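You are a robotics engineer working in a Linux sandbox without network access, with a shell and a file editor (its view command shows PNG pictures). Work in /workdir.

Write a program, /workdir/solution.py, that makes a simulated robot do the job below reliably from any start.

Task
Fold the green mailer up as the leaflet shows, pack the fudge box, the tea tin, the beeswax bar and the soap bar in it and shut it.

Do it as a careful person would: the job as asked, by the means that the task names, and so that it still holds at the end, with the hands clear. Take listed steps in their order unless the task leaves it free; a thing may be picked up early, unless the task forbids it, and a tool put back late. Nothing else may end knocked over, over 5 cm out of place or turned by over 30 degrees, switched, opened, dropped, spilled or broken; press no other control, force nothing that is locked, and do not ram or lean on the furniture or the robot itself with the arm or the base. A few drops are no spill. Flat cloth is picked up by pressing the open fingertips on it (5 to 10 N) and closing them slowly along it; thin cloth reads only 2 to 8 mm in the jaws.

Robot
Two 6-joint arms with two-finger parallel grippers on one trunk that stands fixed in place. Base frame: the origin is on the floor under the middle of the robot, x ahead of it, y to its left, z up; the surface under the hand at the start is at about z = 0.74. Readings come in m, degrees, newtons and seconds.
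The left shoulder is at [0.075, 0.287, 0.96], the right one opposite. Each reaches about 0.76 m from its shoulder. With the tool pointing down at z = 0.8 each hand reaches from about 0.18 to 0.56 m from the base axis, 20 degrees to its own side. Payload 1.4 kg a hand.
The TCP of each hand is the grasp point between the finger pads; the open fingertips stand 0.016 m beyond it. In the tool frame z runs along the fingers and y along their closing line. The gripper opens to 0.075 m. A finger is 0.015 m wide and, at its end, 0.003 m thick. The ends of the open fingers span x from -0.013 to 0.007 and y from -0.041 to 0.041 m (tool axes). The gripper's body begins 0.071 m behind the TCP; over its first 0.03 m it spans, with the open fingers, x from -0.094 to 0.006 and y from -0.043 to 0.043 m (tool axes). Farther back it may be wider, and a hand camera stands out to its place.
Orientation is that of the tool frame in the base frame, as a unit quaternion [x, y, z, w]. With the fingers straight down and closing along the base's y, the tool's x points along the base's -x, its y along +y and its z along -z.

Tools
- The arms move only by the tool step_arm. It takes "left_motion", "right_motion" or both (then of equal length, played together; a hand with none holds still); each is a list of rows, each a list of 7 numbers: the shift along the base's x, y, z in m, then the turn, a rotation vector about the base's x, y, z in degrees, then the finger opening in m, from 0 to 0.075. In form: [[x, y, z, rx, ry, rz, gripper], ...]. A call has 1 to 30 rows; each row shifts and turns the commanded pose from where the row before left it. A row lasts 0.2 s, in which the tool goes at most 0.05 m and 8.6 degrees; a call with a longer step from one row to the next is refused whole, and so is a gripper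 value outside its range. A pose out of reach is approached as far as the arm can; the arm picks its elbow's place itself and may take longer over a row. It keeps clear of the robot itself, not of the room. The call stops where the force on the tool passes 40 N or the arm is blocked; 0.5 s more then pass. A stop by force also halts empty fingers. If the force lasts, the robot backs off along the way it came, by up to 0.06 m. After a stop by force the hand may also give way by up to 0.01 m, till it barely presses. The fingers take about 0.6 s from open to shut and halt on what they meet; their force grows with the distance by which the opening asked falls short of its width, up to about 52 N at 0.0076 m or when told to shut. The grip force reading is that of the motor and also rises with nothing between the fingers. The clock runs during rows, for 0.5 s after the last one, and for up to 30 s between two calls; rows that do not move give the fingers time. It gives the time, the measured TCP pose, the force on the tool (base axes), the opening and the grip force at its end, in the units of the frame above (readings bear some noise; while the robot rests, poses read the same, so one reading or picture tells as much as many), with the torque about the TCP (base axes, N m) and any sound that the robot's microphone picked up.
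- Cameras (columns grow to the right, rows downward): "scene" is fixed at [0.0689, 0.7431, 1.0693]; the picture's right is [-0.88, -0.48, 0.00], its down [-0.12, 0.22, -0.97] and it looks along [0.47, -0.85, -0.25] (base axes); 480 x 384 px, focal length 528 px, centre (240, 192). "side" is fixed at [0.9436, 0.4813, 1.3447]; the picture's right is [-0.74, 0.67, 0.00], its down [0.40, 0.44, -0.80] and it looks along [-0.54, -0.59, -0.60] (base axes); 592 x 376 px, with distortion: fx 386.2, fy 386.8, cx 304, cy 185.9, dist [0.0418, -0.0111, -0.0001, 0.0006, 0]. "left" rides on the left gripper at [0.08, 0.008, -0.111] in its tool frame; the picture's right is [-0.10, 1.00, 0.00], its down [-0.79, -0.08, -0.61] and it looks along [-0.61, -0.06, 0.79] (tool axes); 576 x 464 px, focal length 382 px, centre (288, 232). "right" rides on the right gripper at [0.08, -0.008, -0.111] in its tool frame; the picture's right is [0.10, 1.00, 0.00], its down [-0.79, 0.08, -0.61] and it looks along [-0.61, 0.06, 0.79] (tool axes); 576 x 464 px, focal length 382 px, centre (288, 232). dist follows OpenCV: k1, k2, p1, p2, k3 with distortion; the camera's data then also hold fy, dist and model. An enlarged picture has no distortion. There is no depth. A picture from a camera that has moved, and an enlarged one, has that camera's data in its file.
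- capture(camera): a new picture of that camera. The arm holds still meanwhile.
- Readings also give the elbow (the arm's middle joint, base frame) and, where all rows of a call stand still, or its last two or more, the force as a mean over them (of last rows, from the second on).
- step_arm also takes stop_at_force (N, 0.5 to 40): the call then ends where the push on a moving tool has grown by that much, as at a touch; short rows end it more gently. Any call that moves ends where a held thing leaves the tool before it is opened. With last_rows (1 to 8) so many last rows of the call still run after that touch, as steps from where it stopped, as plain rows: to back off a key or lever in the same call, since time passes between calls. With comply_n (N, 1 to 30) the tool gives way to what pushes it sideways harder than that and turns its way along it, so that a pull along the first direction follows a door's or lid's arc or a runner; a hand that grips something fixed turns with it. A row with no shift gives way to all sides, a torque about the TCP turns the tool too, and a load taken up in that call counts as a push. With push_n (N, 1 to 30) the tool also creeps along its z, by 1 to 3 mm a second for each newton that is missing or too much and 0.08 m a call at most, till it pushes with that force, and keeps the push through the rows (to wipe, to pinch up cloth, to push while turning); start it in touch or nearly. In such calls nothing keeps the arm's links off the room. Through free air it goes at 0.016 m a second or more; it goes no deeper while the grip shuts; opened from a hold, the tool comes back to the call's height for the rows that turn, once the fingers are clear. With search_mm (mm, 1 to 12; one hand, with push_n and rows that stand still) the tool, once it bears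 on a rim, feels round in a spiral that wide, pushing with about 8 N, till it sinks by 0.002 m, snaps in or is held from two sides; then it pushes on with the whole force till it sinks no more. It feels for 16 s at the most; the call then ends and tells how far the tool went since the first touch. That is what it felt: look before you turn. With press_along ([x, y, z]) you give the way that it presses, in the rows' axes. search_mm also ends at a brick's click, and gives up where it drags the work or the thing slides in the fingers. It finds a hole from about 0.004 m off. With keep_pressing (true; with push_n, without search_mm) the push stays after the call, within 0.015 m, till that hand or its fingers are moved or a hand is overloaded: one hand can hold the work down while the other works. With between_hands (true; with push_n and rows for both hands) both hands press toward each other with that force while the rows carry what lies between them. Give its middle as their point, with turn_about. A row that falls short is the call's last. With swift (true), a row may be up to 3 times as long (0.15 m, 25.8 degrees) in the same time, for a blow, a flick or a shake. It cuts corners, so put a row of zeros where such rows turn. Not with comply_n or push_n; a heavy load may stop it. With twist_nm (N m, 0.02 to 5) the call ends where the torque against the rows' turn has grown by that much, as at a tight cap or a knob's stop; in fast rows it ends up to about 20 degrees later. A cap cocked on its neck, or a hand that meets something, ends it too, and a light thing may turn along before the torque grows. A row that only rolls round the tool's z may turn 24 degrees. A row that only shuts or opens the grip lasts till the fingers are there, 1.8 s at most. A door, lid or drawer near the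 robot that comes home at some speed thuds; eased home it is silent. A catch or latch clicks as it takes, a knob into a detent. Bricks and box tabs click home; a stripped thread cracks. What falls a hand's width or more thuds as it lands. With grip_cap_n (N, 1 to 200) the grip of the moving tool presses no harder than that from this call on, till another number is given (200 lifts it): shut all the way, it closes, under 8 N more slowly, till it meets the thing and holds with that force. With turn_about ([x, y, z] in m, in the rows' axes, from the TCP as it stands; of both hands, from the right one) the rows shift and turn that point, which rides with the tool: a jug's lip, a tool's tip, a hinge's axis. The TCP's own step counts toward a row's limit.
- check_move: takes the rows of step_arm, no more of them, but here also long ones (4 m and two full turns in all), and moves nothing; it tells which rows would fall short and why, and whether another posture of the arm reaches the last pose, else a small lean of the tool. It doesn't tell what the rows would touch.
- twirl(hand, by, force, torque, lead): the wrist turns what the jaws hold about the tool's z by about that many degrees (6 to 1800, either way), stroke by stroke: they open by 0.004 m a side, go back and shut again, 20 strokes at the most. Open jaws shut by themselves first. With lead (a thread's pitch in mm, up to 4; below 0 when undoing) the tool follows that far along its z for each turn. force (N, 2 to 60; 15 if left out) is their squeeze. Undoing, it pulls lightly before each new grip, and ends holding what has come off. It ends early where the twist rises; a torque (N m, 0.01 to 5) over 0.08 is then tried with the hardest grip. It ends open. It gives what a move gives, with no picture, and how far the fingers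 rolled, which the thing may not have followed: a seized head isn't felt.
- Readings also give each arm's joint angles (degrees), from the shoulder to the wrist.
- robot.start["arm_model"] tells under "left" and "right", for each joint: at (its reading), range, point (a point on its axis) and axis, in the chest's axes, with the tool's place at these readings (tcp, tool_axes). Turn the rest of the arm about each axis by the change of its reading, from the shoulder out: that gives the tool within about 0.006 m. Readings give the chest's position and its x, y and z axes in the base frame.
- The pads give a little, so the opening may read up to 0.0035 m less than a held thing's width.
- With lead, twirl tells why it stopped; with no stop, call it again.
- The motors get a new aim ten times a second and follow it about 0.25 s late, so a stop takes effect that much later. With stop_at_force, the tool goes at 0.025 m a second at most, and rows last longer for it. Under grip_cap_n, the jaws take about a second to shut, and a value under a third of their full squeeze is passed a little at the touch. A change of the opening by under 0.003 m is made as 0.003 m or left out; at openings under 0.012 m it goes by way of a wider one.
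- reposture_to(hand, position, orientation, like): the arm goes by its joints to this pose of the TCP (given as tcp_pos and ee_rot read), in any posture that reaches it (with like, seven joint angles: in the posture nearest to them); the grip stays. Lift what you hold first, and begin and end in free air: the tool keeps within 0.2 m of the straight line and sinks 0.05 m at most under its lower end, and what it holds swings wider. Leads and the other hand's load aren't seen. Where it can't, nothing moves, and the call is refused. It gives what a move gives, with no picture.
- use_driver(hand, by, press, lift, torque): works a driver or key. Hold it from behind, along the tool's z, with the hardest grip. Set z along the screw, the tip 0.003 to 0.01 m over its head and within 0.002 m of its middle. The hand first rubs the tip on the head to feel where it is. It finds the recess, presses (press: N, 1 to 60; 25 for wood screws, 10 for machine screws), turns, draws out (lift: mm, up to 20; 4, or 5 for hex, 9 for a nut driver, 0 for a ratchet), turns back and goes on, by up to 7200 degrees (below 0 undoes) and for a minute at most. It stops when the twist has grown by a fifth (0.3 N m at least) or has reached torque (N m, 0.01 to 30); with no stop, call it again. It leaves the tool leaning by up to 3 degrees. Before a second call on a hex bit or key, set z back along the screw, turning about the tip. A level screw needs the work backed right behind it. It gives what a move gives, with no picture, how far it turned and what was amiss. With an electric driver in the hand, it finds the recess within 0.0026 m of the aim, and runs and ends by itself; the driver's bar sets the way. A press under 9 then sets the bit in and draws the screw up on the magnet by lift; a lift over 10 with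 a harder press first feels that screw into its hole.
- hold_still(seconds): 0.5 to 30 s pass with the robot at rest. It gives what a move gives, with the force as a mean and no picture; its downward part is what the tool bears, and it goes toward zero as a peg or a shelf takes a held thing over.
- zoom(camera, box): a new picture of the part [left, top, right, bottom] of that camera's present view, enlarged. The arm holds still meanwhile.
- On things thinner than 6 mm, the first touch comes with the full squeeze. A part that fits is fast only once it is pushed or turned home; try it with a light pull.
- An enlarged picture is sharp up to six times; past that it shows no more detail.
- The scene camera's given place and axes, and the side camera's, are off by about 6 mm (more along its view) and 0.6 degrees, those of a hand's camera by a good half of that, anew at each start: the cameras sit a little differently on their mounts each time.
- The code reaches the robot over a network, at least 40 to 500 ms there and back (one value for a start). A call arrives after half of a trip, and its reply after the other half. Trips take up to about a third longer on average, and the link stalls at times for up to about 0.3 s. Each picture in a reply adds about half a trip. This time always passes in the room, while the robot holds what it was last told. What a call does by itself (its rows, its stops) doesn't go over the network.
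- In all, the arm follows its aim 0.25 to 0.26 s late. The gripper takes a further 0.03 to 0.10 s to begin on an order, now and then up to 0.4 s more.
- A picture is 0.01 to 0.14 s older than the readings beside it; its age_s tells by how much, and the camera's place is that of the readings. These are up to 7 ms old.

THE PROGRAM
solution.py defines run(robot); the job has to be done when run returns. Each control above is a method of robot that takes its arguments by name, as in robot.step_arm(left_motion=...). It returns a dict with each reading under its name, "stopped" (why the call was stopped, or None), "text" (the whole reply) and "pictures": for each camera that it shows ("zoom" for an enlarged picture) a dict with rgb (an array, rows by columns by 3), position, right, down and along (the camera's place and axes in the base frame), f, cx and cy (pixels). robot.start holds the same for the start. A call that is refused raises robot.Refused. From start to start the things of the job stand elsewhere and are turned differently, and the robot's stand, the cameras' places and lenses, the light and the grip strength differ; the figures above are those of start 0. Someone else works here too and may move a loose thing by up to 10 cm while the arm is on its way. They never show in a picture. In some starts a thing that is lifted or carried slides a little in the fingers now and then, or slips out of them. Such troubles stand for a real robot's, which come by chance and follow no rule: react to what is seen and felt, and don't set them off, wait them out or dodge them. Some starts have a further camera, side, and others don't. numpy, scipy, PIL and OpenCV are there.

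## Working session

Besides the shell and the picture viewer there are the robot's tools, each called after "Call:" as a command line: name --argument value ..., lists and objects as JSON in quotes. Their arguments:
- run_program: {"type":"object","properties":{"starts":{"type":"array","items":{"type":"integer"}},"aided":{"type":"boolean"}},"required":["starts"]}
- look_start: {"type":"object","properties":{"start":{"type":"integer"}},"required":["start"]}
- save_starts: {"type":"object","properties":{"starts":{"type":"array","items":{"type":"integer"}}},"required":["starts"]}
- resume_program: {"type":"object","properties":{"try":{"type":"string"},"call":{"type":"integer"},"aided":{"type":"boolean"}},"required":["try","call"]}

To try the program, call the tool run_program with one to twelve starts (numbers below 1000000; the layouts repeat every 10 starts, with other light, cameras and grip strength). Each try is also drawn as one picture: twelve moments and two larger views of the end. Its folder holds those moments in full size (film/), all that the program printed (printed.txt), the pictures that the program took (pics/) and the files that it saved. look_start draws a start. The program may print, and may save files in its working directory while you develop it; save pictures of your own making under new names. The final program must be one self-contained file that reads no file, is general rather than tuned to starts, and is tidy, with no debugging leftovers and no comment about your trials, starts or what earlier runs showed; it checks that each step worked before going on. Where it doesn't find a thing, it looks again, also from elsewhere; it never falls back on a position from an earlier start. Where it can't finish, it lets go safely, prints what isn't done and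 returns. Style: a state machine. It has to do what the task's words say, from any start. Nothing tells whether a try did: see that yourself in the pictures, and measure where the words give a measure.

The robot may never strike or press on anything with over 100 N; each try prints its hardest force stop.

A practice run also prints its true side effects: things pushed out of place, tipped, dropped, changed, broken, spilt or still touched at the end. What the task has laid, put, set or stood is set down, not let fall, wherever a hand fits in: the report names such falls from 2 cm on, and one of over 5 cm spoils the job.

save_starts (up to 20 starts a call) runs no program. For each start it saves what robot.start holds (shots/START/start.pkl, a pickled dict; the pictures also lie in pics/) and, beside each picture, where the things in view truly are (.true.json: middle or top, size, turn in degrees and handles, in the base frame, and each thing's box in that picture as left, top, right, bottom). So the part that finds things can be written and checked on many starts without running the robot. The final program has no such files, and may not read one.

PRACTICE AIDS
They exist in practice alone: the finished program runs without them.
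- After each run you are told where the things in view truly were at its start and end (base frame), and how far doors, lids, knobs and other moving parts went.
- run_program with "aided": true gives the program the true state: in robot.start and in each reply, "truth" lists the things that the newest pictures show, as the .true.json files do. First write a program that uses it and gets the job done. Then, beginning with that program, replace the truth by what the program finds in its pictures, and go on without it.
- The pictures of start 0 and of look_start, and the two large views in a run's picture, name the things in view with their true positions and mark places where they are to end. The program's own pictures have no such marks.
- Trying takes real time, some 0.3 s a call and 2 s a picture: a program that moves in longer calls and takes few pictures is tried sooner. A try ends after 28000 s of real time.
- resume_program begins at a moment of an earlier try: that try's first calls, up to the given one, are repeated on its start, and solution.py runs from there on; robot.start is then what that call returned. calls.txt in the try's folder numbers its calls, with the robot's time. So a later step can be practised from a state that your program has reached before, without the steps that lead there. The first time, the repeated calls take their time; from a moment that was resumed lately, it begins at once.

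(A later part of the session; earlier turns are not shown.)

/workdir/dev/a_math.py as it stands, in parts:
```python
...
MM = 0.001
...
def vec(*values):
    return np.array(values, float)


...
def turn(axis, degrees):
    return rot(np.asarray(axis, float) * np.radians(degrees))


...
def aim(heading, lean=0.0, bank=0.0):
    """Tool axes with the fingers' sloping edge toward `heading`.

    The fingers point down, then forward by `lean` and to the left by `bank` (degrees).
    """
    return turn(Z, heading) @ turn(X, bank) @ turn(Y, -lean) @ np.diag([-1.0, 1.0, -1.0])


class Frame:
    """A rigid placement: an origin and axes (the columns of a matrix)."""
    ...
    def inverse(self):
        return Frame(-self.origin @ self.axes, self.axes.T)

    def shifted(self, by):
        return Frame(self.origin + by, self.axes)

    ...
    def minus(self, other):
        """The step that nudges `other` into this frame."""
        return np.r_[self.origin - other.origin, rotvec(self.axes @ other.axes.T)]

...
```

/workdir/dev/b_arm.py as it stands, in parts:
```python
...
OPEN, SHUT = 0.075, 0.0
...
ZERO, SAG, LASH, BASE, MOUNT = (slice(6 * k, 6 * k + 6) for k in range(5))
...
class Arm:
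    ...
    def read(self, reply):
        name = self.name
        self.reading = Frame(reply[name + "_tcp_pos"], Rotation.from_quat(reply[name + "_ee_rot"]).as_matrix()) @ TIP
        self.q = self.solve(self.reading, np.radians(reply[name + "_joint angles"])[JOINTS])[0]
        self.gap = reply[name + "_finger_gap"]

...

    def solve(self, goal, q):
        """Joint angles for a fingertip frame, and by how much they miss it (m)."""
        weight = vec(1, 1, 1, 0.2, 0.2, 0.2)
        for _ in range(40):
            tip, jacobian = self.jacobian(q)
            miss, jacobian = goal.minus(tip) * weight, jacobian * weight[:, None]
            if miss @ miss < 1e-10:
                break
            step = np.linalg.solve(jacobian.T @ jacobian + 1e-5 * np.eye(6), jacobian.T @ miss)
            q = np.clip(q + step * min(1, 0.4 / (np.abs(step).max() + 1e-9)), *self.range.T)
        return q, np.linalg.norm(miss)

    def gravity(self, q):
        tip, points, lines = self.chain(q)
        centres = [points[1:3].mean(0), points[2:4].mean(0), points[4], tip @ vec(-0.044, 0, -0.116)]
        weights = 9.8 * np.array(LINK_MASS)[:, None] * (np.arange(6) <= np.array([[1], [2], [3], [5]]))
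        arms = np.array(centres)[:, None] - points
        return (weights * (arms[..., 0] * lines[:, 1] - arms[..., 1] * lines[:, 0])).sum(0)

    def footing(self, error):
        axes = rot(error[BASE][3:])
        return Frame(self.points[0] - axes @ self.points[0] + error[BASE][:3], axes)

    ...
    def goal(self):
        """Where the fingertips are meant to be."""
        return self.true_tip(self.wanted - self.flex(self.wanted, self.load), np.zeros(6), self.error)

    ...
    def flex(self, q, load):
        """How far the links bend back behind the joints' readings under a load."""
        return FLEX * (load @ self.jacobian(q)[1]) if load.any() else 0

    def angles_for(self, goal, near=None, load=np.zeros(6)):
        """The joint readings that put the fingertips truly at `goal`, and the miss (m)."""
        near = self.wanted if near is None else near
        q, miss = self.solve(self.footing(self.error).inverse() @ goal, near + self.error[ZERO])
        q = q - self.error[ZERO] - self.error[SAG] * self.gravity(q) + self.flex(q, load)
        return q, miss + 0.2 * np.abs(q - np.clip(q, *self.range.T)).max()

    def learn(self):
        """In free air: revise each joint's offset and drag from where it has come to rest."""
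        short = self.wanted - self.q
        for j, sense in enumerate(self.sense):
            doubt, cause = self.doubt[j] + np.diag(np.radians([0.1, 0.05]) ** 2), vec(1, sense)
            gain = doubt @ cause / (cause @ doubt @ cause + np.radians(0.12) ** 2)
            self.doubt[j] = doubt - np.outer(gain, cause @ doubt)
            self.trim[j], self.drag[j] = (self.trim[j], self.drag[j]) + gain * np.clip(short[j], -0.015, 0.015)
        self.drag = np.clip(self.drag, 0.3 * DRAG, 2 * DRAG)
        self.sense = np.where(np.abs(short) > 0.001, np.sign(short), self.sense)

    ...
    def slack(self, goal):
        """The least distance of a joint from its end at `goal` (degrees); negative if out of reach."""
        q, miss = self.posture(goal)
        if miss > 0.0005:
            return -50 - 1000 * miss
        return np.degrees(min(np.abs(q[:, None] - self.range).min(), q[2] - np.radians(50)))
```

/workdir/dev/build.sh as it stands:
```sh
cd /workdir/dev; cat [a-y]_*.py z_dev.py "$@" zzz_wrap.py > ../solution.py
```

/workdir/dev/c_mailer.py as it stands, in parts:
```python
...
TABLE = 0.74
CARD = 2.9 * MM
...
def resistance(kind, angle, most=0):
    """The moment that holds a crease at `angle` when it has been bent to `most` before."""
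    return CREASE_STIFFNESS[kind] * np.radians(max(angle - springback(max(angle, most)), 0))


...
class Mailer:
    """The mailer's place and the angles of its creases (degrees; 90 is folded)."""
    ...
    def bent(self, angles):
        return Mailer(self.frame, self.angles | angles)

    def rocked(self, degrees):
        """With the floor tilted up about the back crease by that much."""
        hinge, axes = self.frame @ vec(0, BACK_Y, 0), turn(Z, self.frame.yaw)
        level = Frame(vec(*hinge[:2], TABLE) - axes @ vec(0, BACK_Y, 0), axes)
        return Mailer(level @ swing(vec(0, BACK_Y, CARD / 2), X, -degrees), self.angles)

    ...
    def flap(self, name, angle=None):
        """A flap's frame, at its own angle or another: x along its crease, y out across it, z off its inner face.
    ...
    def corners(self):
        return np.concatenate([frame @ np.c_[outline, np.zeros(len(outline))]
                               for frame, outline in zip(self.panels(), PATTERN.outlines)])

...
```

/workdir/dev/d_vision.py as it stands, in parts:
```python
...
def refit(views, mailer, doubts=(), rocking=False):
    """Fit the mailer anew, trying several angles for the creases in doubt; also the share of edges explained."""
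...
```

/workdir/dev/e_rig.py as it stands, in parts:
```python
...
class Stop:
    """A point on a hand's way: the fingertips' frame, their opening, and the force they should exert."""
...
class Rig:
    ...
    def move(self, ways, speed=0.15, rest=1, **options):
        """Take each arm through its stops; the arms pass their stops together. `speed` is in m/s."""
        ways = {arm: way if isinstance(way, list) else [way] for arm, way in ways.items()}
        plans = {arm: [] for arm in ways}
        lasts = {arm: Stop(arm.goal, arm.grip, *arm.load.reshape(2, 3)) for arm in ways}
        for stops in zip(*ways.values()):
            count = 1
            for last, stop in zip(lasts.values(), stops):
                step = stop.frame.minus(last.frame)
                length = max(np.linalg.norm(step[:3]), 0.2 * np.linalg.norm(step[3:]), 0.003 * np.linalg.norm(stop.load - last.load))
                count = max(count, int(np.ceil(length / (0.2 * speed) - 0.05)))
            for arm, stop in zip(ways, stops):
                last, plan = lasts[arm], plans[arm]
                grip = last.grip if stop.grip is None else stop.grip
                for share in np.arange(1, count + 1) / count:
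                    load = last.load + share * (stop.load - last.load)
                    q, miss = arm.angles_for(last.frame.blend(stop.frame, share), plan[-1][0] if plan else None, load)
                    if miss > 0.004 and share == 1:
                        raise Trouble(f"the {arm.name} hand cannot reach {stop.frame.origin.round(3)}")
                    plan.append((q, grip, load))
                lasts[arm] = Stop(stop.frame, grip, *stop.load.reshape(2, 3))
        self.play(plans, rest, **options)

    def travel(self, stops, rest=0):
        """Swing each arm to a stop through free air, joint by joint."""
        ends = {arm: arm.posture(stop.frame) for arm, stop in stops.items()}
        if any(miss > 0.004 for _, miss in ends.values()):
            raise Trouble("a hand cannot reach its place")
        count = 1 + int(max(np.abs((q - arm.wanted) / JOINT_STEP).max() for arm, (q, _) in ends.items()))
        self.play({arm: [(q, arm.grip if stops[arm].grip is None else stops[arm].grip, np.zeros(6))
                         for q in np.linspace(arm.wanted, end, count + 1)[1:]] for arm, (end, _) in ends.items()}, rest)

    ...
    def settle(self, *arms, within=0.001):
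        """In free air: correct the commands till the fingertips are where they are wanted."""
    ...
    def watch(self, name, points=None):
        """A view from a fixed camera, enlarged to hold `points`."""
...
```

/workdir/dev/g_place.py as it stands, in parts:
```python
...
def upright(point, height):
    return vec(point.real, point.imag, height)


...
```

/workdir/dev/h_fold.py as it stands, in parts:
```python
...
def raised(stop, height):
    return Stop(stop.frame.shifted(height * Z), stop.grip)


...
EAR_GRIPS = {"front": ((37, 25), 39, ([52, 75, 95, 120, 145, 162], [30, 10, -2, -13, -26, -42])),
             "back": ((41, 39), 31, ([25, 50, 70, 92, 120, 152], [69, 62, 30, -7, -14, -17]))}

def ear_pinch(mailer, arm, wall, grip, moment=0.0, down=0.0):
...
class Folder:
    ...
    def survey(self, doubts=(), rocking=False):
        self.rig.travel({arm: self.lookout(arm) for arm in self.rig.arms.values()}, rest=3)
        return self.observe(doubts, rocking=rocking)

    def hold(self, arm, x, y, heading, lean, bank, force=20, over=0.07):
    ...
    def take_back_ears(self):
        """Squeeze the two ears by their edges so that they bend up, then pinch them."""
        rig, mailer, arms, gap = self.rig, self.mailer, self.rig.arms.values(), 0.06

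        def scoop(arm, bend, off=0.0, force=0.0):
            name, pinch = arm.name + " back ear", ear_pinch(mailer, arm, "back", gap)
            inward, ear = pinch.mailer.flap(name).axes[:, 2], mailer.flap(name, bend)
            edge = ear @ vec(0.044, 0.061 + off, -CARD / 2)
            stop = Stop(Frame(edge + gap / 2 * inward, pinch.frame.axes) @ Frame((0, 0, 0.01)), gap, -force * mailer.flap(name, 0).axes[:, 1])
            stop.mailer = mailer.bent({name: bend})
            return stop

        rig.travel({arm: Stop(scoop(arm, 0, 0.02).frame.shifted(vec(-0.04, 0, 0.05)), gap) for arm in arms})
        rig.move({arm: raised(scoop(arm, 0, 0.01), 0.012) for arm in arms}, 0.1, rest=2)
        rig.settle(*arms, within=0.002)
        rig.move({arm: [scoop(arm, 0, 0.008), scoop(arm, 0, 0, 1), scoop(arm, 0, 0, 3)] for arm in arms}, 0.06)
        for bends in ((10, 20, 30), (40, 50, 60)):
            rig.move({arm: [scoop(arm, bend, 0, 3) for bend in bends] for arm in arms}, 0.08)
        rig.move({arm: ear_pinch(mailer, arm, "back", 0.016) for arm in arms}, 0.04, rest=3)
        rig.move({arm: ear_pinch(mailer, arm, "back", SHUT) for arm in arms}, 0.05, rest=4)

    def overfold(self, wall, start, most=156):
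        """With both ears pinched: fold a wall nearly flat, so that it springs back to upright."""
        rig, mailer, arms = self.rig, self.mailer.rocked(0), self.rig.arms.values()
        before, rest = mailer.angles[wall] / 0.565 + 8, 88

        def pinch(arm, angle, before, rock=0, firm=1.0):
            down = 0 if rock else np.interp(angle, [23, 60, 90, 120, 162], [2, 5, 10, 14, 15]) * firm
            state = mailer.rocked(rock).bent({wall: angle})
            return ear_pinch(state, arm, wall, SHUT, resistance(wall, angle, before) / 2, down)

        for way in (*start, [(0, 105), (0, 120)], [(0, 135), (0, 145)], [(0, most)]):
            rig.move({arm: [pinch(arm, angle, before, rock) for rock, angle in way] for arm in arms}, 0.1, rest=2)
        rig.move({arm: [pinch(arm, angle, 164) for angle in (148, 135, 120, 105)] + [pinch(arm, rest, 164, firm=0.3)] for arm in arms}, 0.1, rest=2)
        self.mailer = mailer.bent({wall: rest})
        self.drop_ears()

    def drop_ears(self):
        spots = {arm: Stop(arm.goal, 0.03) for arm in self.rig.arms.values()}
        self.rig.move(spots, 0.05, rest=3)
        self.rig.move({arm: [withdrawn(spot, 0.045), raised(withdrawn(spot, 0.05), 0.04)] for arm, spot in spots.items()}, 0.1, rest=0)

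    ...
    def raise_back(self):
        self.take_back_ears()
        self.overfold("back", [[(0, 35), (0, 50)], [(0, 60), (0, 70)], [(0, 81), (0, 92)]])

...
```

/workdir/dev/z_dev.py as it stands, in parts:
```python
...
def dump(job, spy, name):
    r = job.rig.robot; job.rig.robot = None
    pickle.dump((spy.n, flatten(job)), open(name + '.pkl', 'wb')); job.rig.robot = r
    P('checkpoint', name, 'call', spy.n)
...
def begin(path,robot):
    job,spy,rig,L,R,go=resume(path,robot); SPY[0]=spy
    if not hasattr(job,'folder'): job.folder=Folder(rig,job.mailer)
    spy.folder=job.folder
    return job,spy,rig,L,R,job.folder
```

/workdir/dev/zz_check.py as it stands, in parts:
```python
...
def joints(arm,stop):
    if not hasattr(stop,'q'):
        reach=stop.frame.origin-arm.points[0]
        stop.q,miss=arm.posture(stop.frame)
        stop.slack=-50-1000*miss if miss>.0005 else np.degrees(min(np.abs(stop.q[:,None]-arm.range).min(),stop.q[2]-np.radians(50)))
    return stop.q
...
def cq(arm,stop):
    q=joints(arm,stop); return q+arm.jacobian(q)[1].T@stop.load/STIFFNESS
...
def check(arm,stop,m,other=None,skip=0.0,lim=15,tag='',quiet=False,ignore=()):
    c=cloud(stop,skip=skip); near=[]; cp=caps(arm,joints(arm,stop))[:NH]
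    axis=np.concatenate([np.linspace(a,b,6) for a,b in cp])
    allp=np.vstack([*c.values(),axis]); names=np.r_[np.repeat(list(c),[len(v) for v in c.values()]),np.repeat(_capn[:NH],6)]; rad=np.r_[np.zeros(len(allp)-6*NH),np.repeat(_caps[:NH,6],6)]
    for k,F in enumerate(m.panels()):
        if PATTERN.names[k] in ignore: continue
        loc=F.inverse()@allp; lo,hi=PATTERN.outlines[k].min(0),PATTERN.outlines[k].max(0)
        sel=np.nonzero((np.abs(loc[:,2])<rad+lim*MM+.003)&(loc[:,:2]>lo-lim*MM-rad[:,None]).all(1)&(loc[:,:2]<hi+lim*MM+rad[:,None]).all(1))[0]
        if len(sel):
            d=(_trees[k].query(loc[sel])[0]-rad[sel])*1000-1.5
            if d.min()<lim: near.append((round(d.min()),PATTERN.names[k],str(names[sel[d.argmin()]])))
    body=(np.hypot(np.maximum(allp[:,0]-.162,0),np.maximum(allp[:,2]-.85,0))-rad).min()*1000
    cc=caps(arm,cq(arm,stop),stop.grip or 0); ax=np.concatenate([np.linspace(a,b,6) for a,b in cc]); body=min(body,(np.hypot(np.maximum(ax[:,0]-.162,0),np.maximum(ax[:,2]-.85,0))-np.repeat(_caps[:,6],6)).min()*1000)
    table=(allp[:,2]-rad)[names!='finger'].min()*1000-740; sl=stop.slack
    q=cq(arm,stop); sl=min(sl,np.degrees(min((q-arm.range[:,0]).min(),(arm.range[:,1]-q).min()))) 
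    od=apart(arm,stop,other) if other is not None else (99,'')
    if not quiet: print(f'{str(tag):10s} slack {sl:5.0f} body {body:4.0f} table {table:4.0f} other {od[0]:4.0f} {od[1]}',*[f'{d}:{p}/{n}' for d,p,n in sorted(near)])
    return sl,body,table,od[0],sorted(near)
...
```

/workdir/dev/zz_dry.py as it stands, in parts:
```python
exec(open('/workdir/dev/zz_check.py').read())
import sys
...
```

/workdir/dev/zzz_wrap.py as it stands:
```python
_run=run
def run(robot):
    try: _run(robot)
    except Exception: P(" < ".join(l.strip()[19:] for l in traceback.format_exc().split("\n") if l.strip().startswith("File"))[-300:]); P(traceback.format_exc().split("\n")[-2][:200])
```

```bash
cd /workdir; ls runs | tail -5; ls runs/052_start0 runs/052_start0/film; cat runs/052_start0/log.txt | cut -c1-250; ls pics | head -30
```

```text
048_start0
049_start0
050_start0
051_start0
052_start0
runs/052_start0:
calls.txt
film
film.png
g.pkl
log.txt
o_158_0.png
o_158_1.png
pics
printed.txt
solution.py

runs/052_start0/film:
00_277s.png
01_277s.png
02_292s.png
03_292s.png
04_308s.png
05_308s.png
06_325s.png
07_325s.png
08_342s.png
09_342s.png
10_345s.png
11_345s.png
[154] l at [-132.4  -64.4   38.3] miss [-2.   2.6 -0. ] r1 g30.0 ; r at [130.1 -68.8  40.1] miss [-0.2 -1.8  1.7] r1 g30.0 [386, -34, 742] -89.0  Lfront ear=-8 Rfront ear=-7 front=88
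[155] l at [-170.4  -64.5  111.3] miss [-1.3  2.   1.4] r1 g30.0 ; r at [168.8 -67.2 111.8] miss [-0.3 -0.6  1.9] r1 g30.0 [386, -34, 742] -89.0  Rfront ear=-7 Lfront ear=-8
[156] travel lr [386, -34, 742] -89.0  Rfront ear=-7 Lfront ear=-8 front=88
see [388.6 -29.4 741. ] -89.3 tilt 0.5 sh 0.57 front=88(88) back=22 Lfront ear=0(-8) Rfront ear=-0(-7) 0.8s
checkpoint g call 158
[159] travel lr [386, -34, 742] -89.0  
[160] l at [-147.5  101.2   29.1] miss [-2.3 -0.9 -0.4] r0 g60.1 ; r at [147.9 105.1  32.5] miss [2.6 3.1 3.1] r1 g60.1 [386, -34, 742] -89.0  
[165] l at [-136.4  103.6   16.8] miss [-1.2  1.5 -0.7] r0 g60.3 P [ 3.5  1.1 -0.6] ; r at [134.8 104.5  19.1] miss [-0.5  2.5  1.7] r1 g60.3 P [-2.7 -0.4 -0. ] [385, -33, 742] -90.0 1 
[166] l at [-128.6   88.9   44.9] miss [-0.9 -1.8 -1.1] r1 g60.3 P [2.9 0.5 0.3] ; r at [128.2  88.6  45.3] miss [ 0.4 -2.  -0.6] r1 g60.3 P [-2.5 -0.2  0.2] [381, -33, 743] -90.0 2 Rback ear=28 Lback ear=29
[167] l at [-97.2  82.9  70. ] miss [8.7 0.7 2.8] r1 g60.1 P [ 1.7  0.3 -0.3] ; r at [98.8 76.8 65.5] miss [-7.2 -5.3 -1.6] r2 g60.1 P [-1.1  0.4  1.2] [384, -26, 742] -91.0  Rback ear=60 Lback ear=75 back=22
[168] l at [-120.2   90.4   50.9] miss [-0.9 -0.7 -0. ] r0 g15.5 ; r at [120.6  90.2  55.3] miss [ 1.3 -0.7  4.5] r1 g15.8 [384, -19, 750] -92.0 7 Lback ear=74 Rback ear=52 back=23
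[169] l at [-121.2   91.    48.5] miss [-1.9 -0.1 -2.4] r1 g2.1 ; r at [119.5  90.7  56.8] miss [ 0.2 -0.3  6. ] r1 g2.3 [383, -26, 749] -93.0 6 Lback ear=70 Rback ear=66 back=22
[170] l at [-127.2   67.    54.1] miss [-3.6  0.7 -0.8] r1 g2.1 P [ 0.6 -0.5 -4.4] ; r at [121.7  63.3  65.9] miss [-1.9 -3.1 10.9] r2 g2.1 P [-1.5  1.1 -9.6] [382, -26, 742] -92.0  Lback ear=65 Rback ear=59
[171] l at [-144.    63.5   45.4] miss [-5.   1.5 -1.1] r4 g2.1 P [ 0.6 -0.5 -8.4] ; r at [139.2  59.5  57.7] miss [ 0.1 -2.6 11.1] r3 g2.3 P [ -2.1   0.7 -12.5] [382, -26, 741] -93.0  Lback ear=34 Rback ear=25
[172] l at [-150.5   72.6   38.2] miss [-6.5  2.9 -4.3] r2 g2.1 P [  1.2  -1.2 -10.9] ; r at [142.7  62.3  54.6] miss [-1.4 -7.4 12.1] r3 g1.9 P [ -1.1  -0.6 -14.3] [382, -26, 742] -93.0  Lback ear=-3 Rback ear=-10
 line 1444, in run <  line 1441, in run <  line 1438, in test <  line 1157, in raise_back <  line 1141, in overfold <  line 1411, in _logged <  line 694, in move
<run_path>.Trouble: the right hand cannot reach [ 0.4 -0.2  0.8]
```

View /workdir/start0/pics/000_side.png

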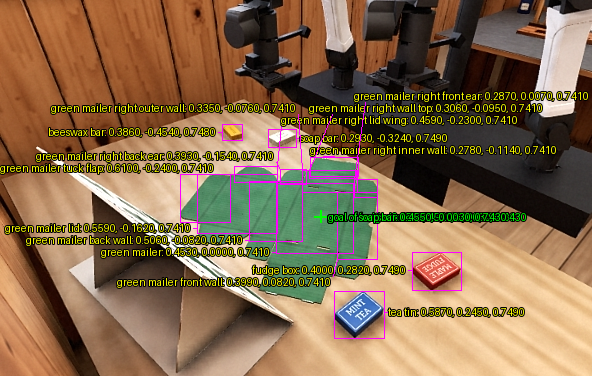

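View /workdir/runs/052_start0/film.png

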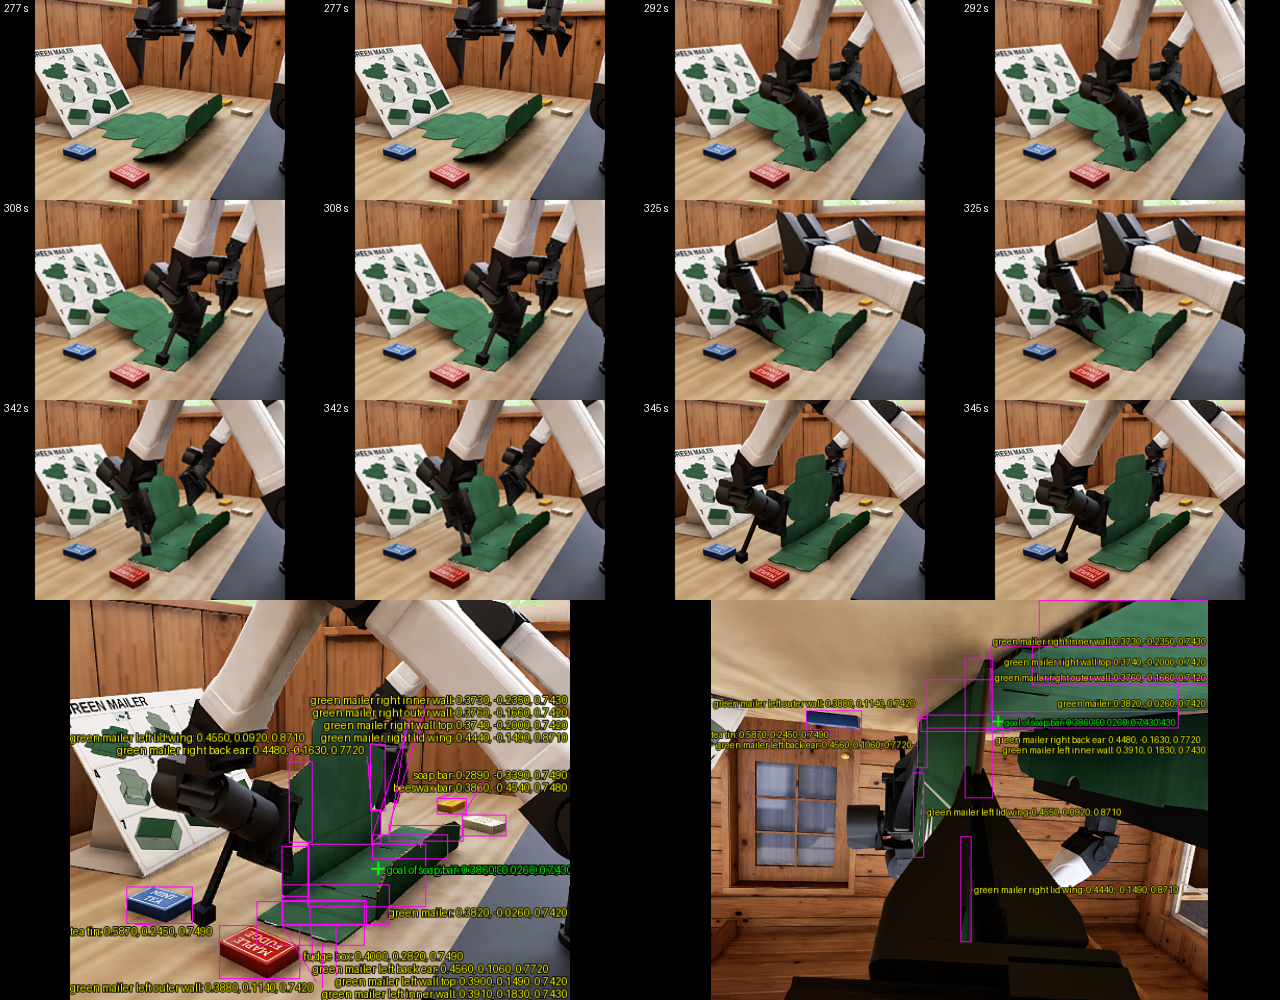

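```bash
cd /workdir/dev; python3 - <<'E'
import re
s=open('b_arm.py').read()
old=s[s.index("    def solve(self, goal, q):"):s.index("    def gravity(self, q):")]
new='''    def solve(self, goal, q, offset=0.0):
        """Joint angles for a fingertip frame, and by how much they miss it (m); at a joint's end the turn gives way."""
        weight, (low, high) = vec(1, 1, 1, 0.05, 0.05, 0.05), self.range.T + offset + [[0.01], [-0.01]]
        for _ in range(40):
            tip, jacobian = self.jacobian(q)
            miss, jacobian = goal.minus(tip) * weight, jacobian * weight[:, None]
            slope = miss @ jacobian
            jacobian = jacobian * ~((q <= low) & (slope < 0) | (q >= high) & (slope > 0))
            step = np.linalg.solve(jacobian.T @ jacobian + 1e-6 * np.eye(6), miss @ jacobian)
            if np.abs(step).max() < 2e-5:
                break
            q = np.clip(q + step * min(1, 0.4 / np.abs(step).max()), low, high)
        return q, np.linalg.norm(miss)

'''
s=s.replace(old,new)
old=s[s.index("        q, miss = self.solve(self.footing(self.error).inverse() @ goal"):s.index("    def learn(self):")]
new='''        offset = self.error[ZERO] + self.error[SAG] * self.gravity(near)
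        q, miss = self.solve(self.footing(self.error).inverse() @ goal, near + offset, offset)
        return q - self.error[ZERO] - self.error[SAG] * self.gravity(q - offset) + self.flex(q, load), miss

'''
s=s.replace(old,new)
s=s.replace("        if miss > 0.0005:\n            return -50 - 1000 * miss","        if miss > 0.0002:\n            return -1000 * miss")
open('b_arm.py','w').write(s)
s=open('zz_check.py').read()
s=s.replace("-50-1000*miss if miss>.0005","-np.degrees(miss/.05) if miss>.0002")
s=s.replace("q=cq(arm,stop); sl=min(sl,np.degrees(min((q-arm.range[:,0]).min(),(arm.range[:,1]-q).min()))) ","q=cq(arm,stop); sl=min(sl,np.degrees(min((q-arm.range[:,0]).min(),(arm.range[:,1]-q).min())))")
open('zz_check.py','w').write(s)
E
cat lib.py
cat > /tmp/c6.py <<'E'
exec(open('/workdir/dev/zz_check.py').read())
print(np.degrees(R.range))
def pin(m,wall,th,e,r,d,lam,hd,g=0,lid=0,name=None):
    name=name or f'right {wall} ear'
    mm=m.bent({wall:th,name:e,'lid':lid}); fl=mm.flap(name)
    return mm,Stop(fl@Frame((r*MM,d*MM,0),turn(X,-90)@turn(Y,lam)@aim(hd)),g)
for x0 in (.38,):
 m=Mailer(Frame((x0,0,TABLE),turn(Z,-90)),{'front':87})
 for lam,r,d in ((31,42,41),(37,42,35),(37,45,30),(43,42,35)):
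  print('lam',lam,r,d)
  for th,es in ((23,(60,75)),(50,(30,60)),(70,(0,30)),(92,(-20,-8,5)),(120,(-25,-14,0)),(152,(-25,-15,-5))):
    for e in es:
        mm,st=pin(m,'back',th,e,r,d,lam,0); sl,body,table,od,near=check(R,st,mm,quiet=True,skip=.02,ignore=('right back ear',),lim=20)
        print(f'  th{th} e{e} sl {sl:.0f} tb {table:.0f}',np.degrees(st.q).round(),*[f'{d}:{p}/{n}' for d,p,n in near[:2]])
E
python3 /tmp/c6.py
```

```text
import glob,pickle,json
for f in sorted(glob.glob('/workdir/dev/[a-w]_*.py')): exec(open(f).read())
np.set_printoptions(precision=1,suppress=True,linewidth=200)
[[-148.  173.]
 [ -88.  118.]
 [   2.  175.]
 [ -88.   88.]
 [   2.  178.]
 [-118.  118.]]
lam 31 42 41
  th23 e60 sl 0 tb 86 [12. 65. 50. 70. 63. -3.]
  th23 e75 sl -4 tb 102 [17. 65. 46. 73. 75. 10.]
  th50 e30 sl 39 tb 56 [  6.  47.  89.  38.  42. -33.] 9:right wing/finger
  th50 e60 sl 56 tb 102 [ 16.  32. 106.  20.  70.  -0.]
  th70 e0 sl 24 tb 0 [  3.  59.  74.  63.  30. -85.] 3:right wing/finger
  th70 e30 sl 43 tb 35 [  7.  32. 118.   3.  45. -33.] 9:right wing/finger
  th92 e-20 sl -1 tb 11 [   4.   57.   74.   70.   35. -117.] 8:right wing/finger
  th92 e-8 sl 19 tb 9 [  3.  47.  94.  45.  31. -99.] 7:right wing/finger
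  th92 e5 sl 30 tb 8 [  3.  36. 115.  13.  32. -74.] 5:right wing/finger
  th120 e-25 sl -3 tb 38 [   6.   34.  113.   26.   40. -117.] 8:right wing/finger
  th120 e-14 sl 10 tb 20 [   4.   33.  123.   10.   35. -108.] 9:right wing/finger
  th120 e0 sl 31 tb -4 [  4.  32. 139. -26.  33. -84.] 3:right wing/finger
  th152 e-25 sl -3 tb 36 [   9.   30.  148.  -36.   45. -117.] 8:right wing/finger 18:right front ear/rail
  th152 e-15 sl 8 tb 18 [   6.   38.  151.  -54.   38. -110.] 9:right wing/finger 12:right front ear/rail
  th152 e-5 sl 5 tb -1 [  5.  52. 153. -83.  35. -95.] 0:right inner/rail 4:right front ear/finger
lam 37 42 35
  th23 e60 sl -23 tb 71 [13. 79. 25. 87. 63. -5.] 13:right wing/rail
  th23 e75 sl -40 tb 86 [17. 77. 26. 87. 74.  8.]
  th50 e30 sl 30 tb 67 [  8.  52.  80.  48.  46. -35.] -1:right wing/finger
  th50 e60 sl 46 tb 102 [16. 38. 96. 31. 70. -2.] 13:right wing/rail
  th70 e0 sl 22 tb 16 [  5.  58.  72.  63.  36. -82.] -1:right wing/finger
  th70 e30 sl 47 tb 49 [  9.  34. 111.  13.  49. -34.] -1:right wing/finger
  th92 e-20 sl 6 tb 27 [   7.   53.   78.   64.   39. -112.] -1:right wing/rail
  th92 e-8 sl 25 tb 25 [  6.  43.  97.  41.  37. -93.] -1:right wing/rail
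  th92 e5 sl 37 tb 24 [  6.  35. 114.  14.  39. -72.] 1:right wing/rail
  th120 e-25 sl 3 tb 51 [   9.   32.  116.   22.   44. -115.] -1:right wing/finger
  th120 e-14 sl 17 tb 33 [   8.   29.  127.    3.   41. -101.] 0:right wing/rail
  th120 e0 sl 34 tb 10 [  8.  29. 141. -28.  41. -80.] -1:right wing/finger
  th152 e-25 sl 4 tb 36 [  12.   30.  151.  -43.   51. -114.] -1:right wing/finger 6:right front ear/rail
  th152 e-15 sl 15 tb 19 [  11.   40.  154.  -65.   47. -103.] 0:right wing/rail 1:right front ear/rail
  th152 e-5 sl -1 tb 3 [ 10.  51. 156. -87.  46. -91.] -1:right front ear/rail 0:right inner/rail
lam 37 45 30
  th23 e60 sl -41 tb 68 [13. 79. 25. 87. 63. -5.] 8:right wing/rail
  th23 e75 sl -49 tb 82 [17. 77. 25. 87. 74.  8.] 18:right wing/rail
  th50 e30 sl 28 tb 67 [  8.  52.  78.  48.  46. -35.] -1:right wing/finger
  th50 e60 sl 44 tb 101 [16. 39. 94. 32. 70. -2.] 8:right wing/rail
  th70 e0 sl 22 tb 18 [  6.  57.  72.  63.  35. -81.] -1:right wing/finger
  th70 e30 sl 47 tb 51 [ 10.  34. 110.  13.  49. -34.] -1:right wing/finger
  th92 e-20 sl 7 tb 30 [   7.   52.   79.   63.   39. -111.] -1:right wing/rail
  th92 e-8 sl 26 tb 28 [  7.  43.  97.  40.  37. -92.] -1:right wing/rail
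  th92 e5 sl 37 tb 27 [  7.  34. 114.  14.  39. -70.] 1:right wing/finger
  th120 e-25 sl 4 tb 53 [  10.   31.  117.   21.   45. -114.] -1:right wing/finger
  th120 e-14 sl 19 tb 35 [  9.  28. 128.   2.  42. -99.] 0:right wing/rail
  th120 e0 sl 34 tb 13 [  9.  28. 141. -28.  42. -78.] -1:right wing/finger
  th152 e-25 sl 5 tb 36 [  14.   30.  151.  -44.   52. -113.] -1:right wing/finger 4:right front ear/rail
  th152 e-15 sl 16 tb 19 [  12.   40.  155.  -66.   48. -102.] 0:right front ear/rail 0:right wing/rail
  th152 e-5 sl -1 tb 4 [ 11.  51. 156. -87.  47. -90.] -1:right front ear/rail 1:right inner/rail
lam 43 42 35
  th23 e60 sl -55 tb 61 [13. 78. 27. 87. 64. -6.] 0:right wing/rail
  th23 e75 sl -56 tb 74 [17. 77. 26. 87. 73.  8.] 11:right wing/rail
  th50 e30 sl 20 tb 70 [  9.  56.  70.  58.  49. -38.] -1:right wing/finger
  th50 e60 sl 36 tb 104 [17. 43. 86. 42. 70. -4.] 0:right wing/rail
  th70 e0 sl 20 tb 31 [  7.  58.  70.  65.  41. -80.] -1:right wing/finger
  th70 e30 sl 51 tb 65 [ 11.  36. 105.  23.  53. -36.] -1:right wing/finger
  th92 e-20 sl 12 tb 43 [   9.   50.   82.   59.   44. -106.] -1:right wing/rail
  th92 e-8 sl 28 tb 42 [  8.  41.  98.  39.  43. -90.] -1:right wing/rail
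  th92 e5 sl 43 tb 40 [  9.  33. 113.  18.  45. -70.] 0:right wing/finger
  th120 e-25 sl 9 tb 66 [  12.   29.  120.   16.   51. -109.] -1:right wing/rail
  th120 e-14 sl 22 tb 48 [ 11.  26. 130.  -1.  49. -96.] -1:right wing/rail
  th120 e0 sl 33 tb 24 [ 11.  26. 142. -26.  49. -77.] -1:right wing/finger
  th152 e-25 sl 9 tb 37 [  16.   31.  154.  -51.   59. -109.] -1:right wing/rail 0:right front ear/rail
  th152 e-15 sl 17 tb 21 [ 15.  40. 157. -71.  57. -99.] -1:right front ear/rail -1:right wing/rail
  th152 e-5 sl -2 tb 5 [ 14.  49. 158. -87.  55. -89.] -1:right front ear/rail 0:right wing/finger
```

```bash
cd /workdir/dev; python3 - <<'E'
s=open('h_fold.py').read()
s=s.replace('''"back": ((41, 39), 31, ([25, 50, 70, 92, 120, 152], [69, 62, 30, -7, -14, -17]))}''','''"back": ((41, 42), 32, ([25, 50, 70, 92, 120, 152], [66, 60, 30, -8, -14, -17]))}''')
old=s[s.index("        def scoop(arm, bend"):s.index("    def drop_ears(self):")]
new='''        def scoop(arm, bend, off=0.0, force=0.0, gap=0.06):
            name, pinch = arm.name + " back ear", ear_pinch(mailer, arm, "back", gap)
            inward, ear = pinch.mailer.flap(name).axes[:, 2], mailer.flap(name, bend)
            edge = ear @ vec(0.046, 0.06 + off, -CARD / 2)
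            stop = Stop(Frame(edge + gap / 2 * inward, pinch.frame.axes) @ Frame((0, 0, 0.011)), gap, -force * mailer.flap(name, 0).axes[:, 1])
            stop.mailer = mailer.bent({name: bend})
            return stop

        rig.travel({arm: Stop(scoop(arm, 0, 0.02).frame.shifted(vec(-0.04, 0, 0.05)), 0.06) for arm in arms})
        rig.move({arm: raised(scoop(arm, 0, 0.01), 0.012) for arm in arms}, 0.1, rest=2)
        rig.settle(*arms, within=0.002)
        rig.move({arm: [scoop(arm, 0, 0.008), scoop(arm, 0, 0, 1), scoop(arm, 0, 0, 3)] for arm in arms}, 0.06)
        rig.move({arm: [scoop(arm, bend, 0, 2.5) for bend in (10, 20, 30)] for arm in arms}, 0.08)
        rig.move({arm: [scoop(arm, bend, 0, 2, gap) for bend, gap in ((40, 0.05), (50, 0.035), (60, 0.02))] for arm in arms}, 0.05)
        rig.move({arm: ear_pinch(mailer, arm, "back", 0.012) for arm in arms}, 0.04, rest=2)
        rig.move({arm: ear_pinch(mailer, arm, "back", SHUT) for arm in arms}, 0.05, rest=3)

    def overfold(self, wall, start, most=156):
        """With both ears pinched: fold a wall nearly flat, so that it springs back to upright."""
        rig, mailer, arms = self.rig, self.mailer.rocked(0), self.rig.arms.values()
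        before, rest = mailer.angles[wall] / 0.565 + 8, 88 if wall == "front" else 94
        downs = [2, 5, 10, 14, 15] if wall == "front" else [1, 2, 3, 8, 12]

        def pinch(arm, angle, before, rock=0, firm=1.0):
            down = 0 if rock else np.interp(angle, [23, 60, 90, 120, 162], downs) * firm
            stop = ear_pinch(mailer.rocked(rock).bent({wall: angle}), arm, wall, SHUT, resistance(wall, angle, before) / 2, down)
            if wall == "back" and before < 150:
                stop.frame = stop.frame.shifted(np.interp(angle, [60, 80, 105, 125], [0, 0.012, 0.012, 0]) * Z)
            return stop

        for way in (*start, [(0, 105), (0, 120)], [(0, 135), (0, 145)], [(0, most)]):
            rig.move({arm: [pinch(arm, angle, before, rock) for rock, angle in way] for arm in arms}, 0.1, rest=2)
        rig.move({arm: [pinch(arm, angle, 164) for angle in (148, 135, 120, 105)] + [pinch(arm, rest, 164, firm=0.3)] for arm in arms}, 0.1, rest=2)
        self.mailer = mailer.bent({wall: 88})
        self.drop_ears()

'''
s=s.replace(old,new).replace('''self.rig.arms.values(), 0.06

        def scoop''','''self.rig.arms.values()

        def scoop''').replace("rig, mailer, arms, gap = ","rig, mailer, arms = ")
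open('h_fold.py','w').write(s)
s=open('e_rig.py').read()
s=s.replace("if miss > 0.004 and share == 1:","if miss > 0.012 and share == 1:").replace("if any(miss > 0.004 for","if any(miss > 0.008 for")
open('e_rig.py','w').write(s)
E
cat > e6.py <<'E'
def run(robot):
    job,spy,rig,L,R,f=begin('052*/g',robot)
    f.raise_back()
    f.survey(('front','back','lid','left front ear','right front ear','left back ear','right back ear')); dump(job,spy,'b')
E
sh build.sh e6.py
```

```text
(no output)
```

Call:
resume_program --try "052_start0" --call 158 --aided true

```text
start 0: the program ran to its end; ended at 363 s after 23 calls; force stops 0; side effects: none; picture: runs/053_start0/film.png
truly, at the start (base frame, m): green mailer middle [0.453, 0.0, 0.741], turned -147.0 degrees; fudge box middle [0.4, 0.282, 0.749], turned -10.0 degrees; green mailer inside top [0.455, -0.003, 0.743], turned -147.0 degrees; tea tin middle [0.587, 0.245, 0.749], turned 179.0 degrees; beeswax bar middle [0.386, -0.454, 0.748], turned -100.0 degrees; soap bar middle [0.293, -0.324, 0.749], turned 179.0 degrees; green mailer right back ear middle [0.393, -0.154, 0.741], turned to 0.0 degrees (shut 90.0, open 0.0); green mailer right lid wing middle [0.459, -0.23, 0.741], turned to 0.0 degrees (shut 90.0, open 0.0); green mailer right inner wall middle [0.278, -0.114, 0.741], turned to 0.0 degrees (shut 90.0, open 0.0); green mailer right wall top middle [0.306, -0.095, 0.741], turned to 0.0 degrees (shut 90.0, open 0.0); green mailer right front ear middle [0.287, 0.007, 0.741], turned to -0.0 degrees (shut 90.0, open 0.0); green mailer right outer wall middle [0.335, -0.076, 0.741], turned to 0.0 degrees (shut 90.0, open 0.0); green mailer front wall middle [0.399, 0.082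, 0.741], turned to 0.0 degrees (shut 90.0, open 0.0); green mailer back wall middle [0.506, -0.082, 0.741], turned to -0.0 degrees (shut 90.0, open 0.0); green mailer lid middle [0.559, -0.162, 0.741], turned to 0.0 degrees (shut 90.0, open 0.0); green mailer tuck flap middle [0.61, -0.24, 0.741], turned to -0.0 degrees (shut 90.0, open 0.0)
truly, at the end (base frame, m): green mailer middle [0.396, -0.032, 0.741], turned -90.0 degrees; fudge box middle [0.4, 0.282, 0.749], turned -10.0 degrees; green mailer inside top [0.4, -0.032, 0.743], turned -90.0 degrees; tea tin middle [0.587, 0.245, 0.749], turned 179.0 degrees; beeswax bar middle [0.386, -0.454, 0.748], turned -100.0 degrees; soap bar middle [0.289, -0.339, 0.749], turned 159.0 degrees; green mailer right lid wing middle [0.49, -0.152, 0.868], turned to 0.0 degrees (shut 90.0, open 0.0); green mailer right front ear middle [0.326, -0.167, 0.772], turned to -7.2 degrees (shut 90.0, open 0.0); green mailer right inner wall middle [0.397, -0.241, 0.742], turned to 0.0 degrees (shut 90.0, open 0.0); green mailer right wall top middle [0.397, -0.207, 0.742], turned to 0.0 degrees (shut 90.0, open 0.0); green mailer left lid wing middle [0.489, 0.089, 0.868], turned to 0.1 degrees (shut 90.0, open 0.0); green mailer left inner wall middle [0.395, 0.177, 0.742], turned to 0.0 degrees (shut 90.0, open 0.0); green mailer left front ear middle [0.324, 0.102, 0.772], turned to -7.8 degrees (shut 90.0, open 0.0); green mailer right outer wall middle [0.397, -0.172, 0.742], turned to 0.5 degrees (shut 90.0, open 0.0); green mailer right back ear middle [0.47, -0.166, 0.771], turned to -0.0 degrees (shut 90.0, open 0.0); green mailer left wall top middle [0.395, 0.143, 0.742], turned to 0.0 degrees (shut 90.0, open 0.0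)
truly, parts that move: green mailer right back ear turns from 90 (shut) to 0 (open) degrees: 0 at the start, -20.1 to 63 on the way, -0 at the end; green mailer right lid wing turns from 90 (shut) to 0 (open) degrees: 0 at the start, 0 to 0 on the way, 0 at the end; green mailer right inner wall turns from 90 (shut) to 0 (open) degrees: 0 at the start, 0 to 0 on the way, 0 at the end; green mailer right wall top turns from 90 (shut) to 0 (open) degrees: 0 at the start, 0 to 0 on the way, 0 at the end; green mailer right front ear turns from 90 (shut) to 0 (open) degrees: -0 at the start, -7.2 to 2.5 on the way, -7.2 at the end; green mailer right outer wall turns from 90 (shut) to 0 (open) degrees: 0 at the start, 0 to 1.1 on the way, 0.5 at the end; green mailer front wall turns from 90 (shut) to 0 (open) degrees: 0 at the start, 0 to 88.5 on the way, 88.4 at the end; green mailer back wall turns from 90 (shut) to 0 (open) degrees: -0 at the start, -0 to 22.5 on the way, 21.7 at the end
```

```bash
/workdir/log | cut -c1-260
```

```text
/workdir/runs/053_start0
[159] travel lr [386, -34, 742] -89.0  
[160] l at [-146.2  102.2   29.8] miss [-2.1 -0.7 -1.1] r0 g60.1 ; r at [146.  104.2  32.8] miss [1.9 1.3 2.1] r0 g60.1 [386, -34, 742] -89.0  
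[165] l at [-136.4  101.4   16.8] miss [-2.3 -1.6 -2. ] r1 g60.3 P [ 3.3  1.3 -0.2] ; r at [134.4 106.3  23.8] miss [0.3 3.3 5. ] r1 g60.3 P [-2.7 -0.9 -0.9] [385, -34, 742] -89.0  
[166] l at [-130.4   88.6   43.5] miss [-3.6 -3.2 -3.4] r1 g60.3 P [2.5 1.  0.5] ; r at [127.7  91.2  46.7] miss [ 0.9 -0.6 -0.1] r1 g60.3 P [-2.1 -0.1 -0.3] [382, -32, 743] -89.0 1 Lback ear=29 Rback ear=26
[167] l at [-124.1   82.9   53.4] miss [-0.5 -3.6 -6.8] r1 g19.7 P [1.1 1.1 1.7] ; r at [121.   87.5  57.9] miss [-2.7  1.1 -2.2] r1 g19.9 P [-1.1 -0.3  0.7] [376, -24, 745] -91.0 1 Lback ear=64 Rback ear=44 back=22
[168] l at [-124.8   88.6   52.1] miss [-2.4 -1.7 -0.6] r1 g11.8 ; r at [122.   90.4  54.3] miss [-0.4  0.1  1.7] r1 g12.2 [379, -22, 742] -92.0  Lback ear=68 Rback ear=47 back=22
[169] l at [-124.5   86.3   50.3] miss [-2.1 -4.1 -2.4] r1 g2.1 ; r at [117.5  90.1  56.6] miss [-4.9 -0.3  4. ] r1 g1.9 [376, -26, 744] -91.0 2 Lback ear=67 Rback ear=63 back=22
[170] l at [-129.2   62.    56.3] miss [-2.9 -2.9  0.1] r1 g2.1 P [ 1.4  1.  -3.1] ; r at [120.7  62.6  67.2] miss [-5.6 -2.4 11. ] r1 g1.9 P [-0.9  1.1 -6.2] [377, -27, 741] -91.0  Lback ear=62 Rback ear=56
[171] l at [-142.9   57.1   50.1] miss [-1.2 -3.7 -3. ] r2 g2.1 P [ 0.7  0.8 -2.6] ; r at [136.3  57.2  61.8] miss [-5.4 -3.6  8.6] r2 g1.9 P [-0.3  0.2 -5.1] [378, -27, 741] -91.0  Lback ear=32 Rback ear=26
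[172] l at [-147.3   69.8   50.6] miss [-0.4 -1.1 -4.1] r1 g2.1 P [-1.1 -0.  -2.9] ; r at [142.   62.4  59. ] miss [-4.9 -8.5  4.3] r1 g1.9 P [ 0.9 -0.5 -3.5] [380, -27, 743] -92.0 1 Lback ear=-5 Rback ear=-12
[173] l at [-146.4   45.6   46.5] miss [-0.3 -9.1  1.4] r3 g2.1 P [  3.6   3.4 -11.9] ; r at [139.7  41.2  58.4] miss [ -6.5 -13.6  13.4] r3 g1.9 P [ -4.3   3.6 -14.9] [376, -31, 742] -89.0  Lback ear=-14 Rback ear=-14
[174] l at [-145.3   43.8   38.7] miss [0.3 4.3 4.2] r2 g2.3 P [ -0.1   1.9 -12.2] ; r at [141.3  35.3  46.8] miss [-4.3 -4.5 12.2] r3 g1.9 P [ -4.7   5.3 -17.6] [392, -31, 741] -89.0  Lback ear=-15 Rback ear=-15
[175] l at [-145.    42.2   40.1] miss [ 0.5  8.4 10.9] r3 g4.8 P [ -0.4   2.  -13.2] ; r at [140.2  34.1  47.4] miss [-5.2 -0.  18.1] r4 g2.5 P [ -4.2   5.4 -18.3] [392, -31, 741] -89.0  Lback ear=-18 Rback ear=-20
[176] l at [-146.    78.1   45.8] miss [0.8 8.3 3. ] r2 g2.1 P [ 0.2 -0.9 -1.4] ; r at [142.7  74.9  59.7] miss [-4.2  5.1 16.9] r4 g1.9 P [-0.6 -0.9 -5.1] [398, -31, 742] -90.0  Lback ear=-8 Rback ear=-8
[177] l at [-149.8   74.    41.6] miss [-2.9  4.2 -1.1] r0 g30.0 ; r at [144.6  71.9  52.3] miss [-2.2  2.1  9.5] r2 g29.8 [397, -32, 741] -90.0  Lback ear=-4 Rback ear=-4
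[178] l at [-188.6   74.   106.1] miss [ 0.2 -0.1 -3.5] r1 g30.0 ; r at [188.5  72.1 109.3] miss [-0.3 -2.  -0.3] r0 g29.8 [396, -32, 741] -90.0  
[179] travel lr [396, -32, 741] -90.0  Rfront ear=-7 Lfront ear=-8
see [398.3 -27.4 740.2] -89.7 tilt 0.2 sh 0.52 front=87 back=78 Lfront ear=-6(-8) Rfront ear=22(-7) 2.2s
checkpoint b call 181
```

```bash
cd /workdir/dev; cat > e6.py <<'E'
def run(robot):
    job,spy,rig,L,R,f=begin('052*/g',robot)
    f.take_back_ears()
    mv=rig.move
    def move(ways,*a,**k):
        mv(ways,*a,**k)
        if spy.n>=173 and 'rest' in k and k['rest']==2:
            v=rig.watch('scene',f.mailer.bent({'back':120}).corners()); m,sh=refit([v],f.mailer.bent({'back':135,'left back ear':-15,'right back ear':-15}),('back','lid'))
    rig.move=move
    f.overfold("back", [[(0, 35), (0, 50)], [(0, 60), (0, 70)], [(0, 81), (0, 92)]],170)
    del rig.move
    f.survey(('front','back','lid')); dump(job,spy,'b')
E
sed -i 's/\[1, 2, 3, 8, 12\]/[1, 2, 3, 8, 15]/' h_fold.py
sh build.sh e6.py
```

```text
(no output)
```

Call:
resume_program --try "052_start0" --call 158 --aided true

```text
start 0: the program ran to its end; ended at 352 s after 19 calls; force stops 1, the hardest at 48 N; side effects: gift mailer right back ear is still touched; gift mailer left back ear is still touched; picture: runs/054_start0/film.png
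truly, at the start (base frame, m): green mailer middle [0.453, 0.0, 0.741], turned -147.0 degrees; fudge box middle [0.4, 0.282, 0.749], turned -10.0 degrees; green mailer inside top [0.455, -0.003, 0.743], turned -147.0 degrees; tea tin middle [0.587, 0.245, 0.749], turned 179.0 degrees; beeswax bar middle [0.386, -0.454, 0.748], turned -100.0 degrees; soap bar middle [0.293, -0.324, 0.749], turned 179.0 degrees; green mailer right back ear middle [0.393, -0.154, 0.741], turned to 0.0 degrees (shut 90.0, open 0.0); green mailer right lid wing middle [0.459, -0.23, 0.741], turned to 0.0 degrees (shut 90.0, open 0.0); green mailer right inner wall middle [0.278, -0.114, 0.741], turned to 0.0 degrees (shut 90.0, open 0.0); green mailer right wall top middle [0.306, -0.095, 0.741], turned to 0.0 degrees (shut 90.0, open 0.0); green mailer right front ear middle [0.287, 0.007, 0.741], turned to -0.0 degrees (shut 90.0, open 0.0); green mailer right outer wall middle [0.335, -0.076, 0.741], turned to 0.0 degrees (shut 90.0, open 0.0); green mailer front wall middle [0.399, 0.082, 0.741], turned to 0.0 degrees (shut 90.0, open 0.0); green mailer back wall middle [0.506, -0.082, 0.741], turned to -0.0 degrees (shut 90.0, open 0.0); green mailer lid middle [0.559, -0.162, 0.741], turned to 0.0 degrees (shut 90.0, open 0.0); green mailer tuck flap middle [0.61, -0.24, 0.741], turned to -0.0 degrees (shut 90.0, open 0.0)
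truly, at the end (base frame, m): green mailer middle [0.384, -0.034, 0.747], turned -90.0 degrees; fudge box middle [0.4, 0.282, 0.749], turned -10.0 degrees; green mailer inside top [0.388, -0.034, 0.749], turned -90.0 degrees; tea tin middle [0.587, 0.245, 0.749], turned 179.0 degrees; beeswax bar middle [0.386, -0.454, 0.748], turned -100.0 degrees; soap bar middle [0.289, -0.339, 0.749], turned 159.0 degrees; green mailer left back ear middle [0.428, 0.099, 0.776], turned to -18.6 degrees (shut 90.0, open 0.0); green mailer right back ear middle [0.429, -0.167, 0.775], turned to -17.6 degrees (shut 90.0, open 0.0); green mailer right outer wall middle [0.385, -0.174, 0.748], turned to 1.0 degrees (shut 90.0, open 0.0); green mailer right wall top middle [0.385, -0.209, 0.748], turned to -0.0 degrees (shut 90.0, open 0.0); green mailer left outer wall middle [0.383, 0.106, 0.748], turned to 1.3 degrees (shut 90.0, open 0.0); green mailer left wall top middle [0.383, 0.141, 0.748], turned to -0.0 degrees (shut 90.0, open 0.0); green mailer right inner wall middle [0.385, -0.243, 0.749], turned to 0.0 degrees (shut 90.0, open 0.0); green mailer left inner wall middle [0.382, 0.175, 0.749], turned to 0.0 degrees (shut 90.0, open 0.0); green mailer right lid wing middle [0.337, -0.155, 0.814], turned to 1.5 degrees (shut 90.0, open 0.0); green mailer left lid wing middle [0.336, 0.086, 0.815], turned to 0.1 degrees (shut 90.0, open 0.0)
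truly, parts that move: green mailer right back ear turns from 90 (shut) to 0 (open) degrees: 0 at the start, -17.6 to 65.2 on the way, -17.6 at the end; green mailer right lid wing turns from 90 (shut) to 0 (open) degrees: 0 at the start, 0 to 1.5 on the way, 1.5 at the end; green mailer right inner wall turns from 90 (shut) to 0 (open) degrees: 0 at the start, 0 to 0 on the way, 0 at the end; green mailer right wall top turns from 90 (shut) to 0 (open) degrees: 0 at the start, 0 to 0 on the way, -0 at the end; green mailer right front ear turns from 90 (shut) to 0 (open) degrees: -0 at the start, -7.2 to -0 on the way, -7.2 at the end; green mailer right outer wall turns from 90 (shut) to 0 (open) degrees: 0 at the start, 0 to 1 on the way, 1 at the end; green mailer front wall turns from 90 (shut) to 0 (open) degrees: 0 at the start, 0 to 88.4 on the way, 88.4 at the end; green mailer back wall turns from 90 (shut) to 0 (open) degrees: -0 at the start, -0 to 22.6 on the way, 22.6 at the end
```

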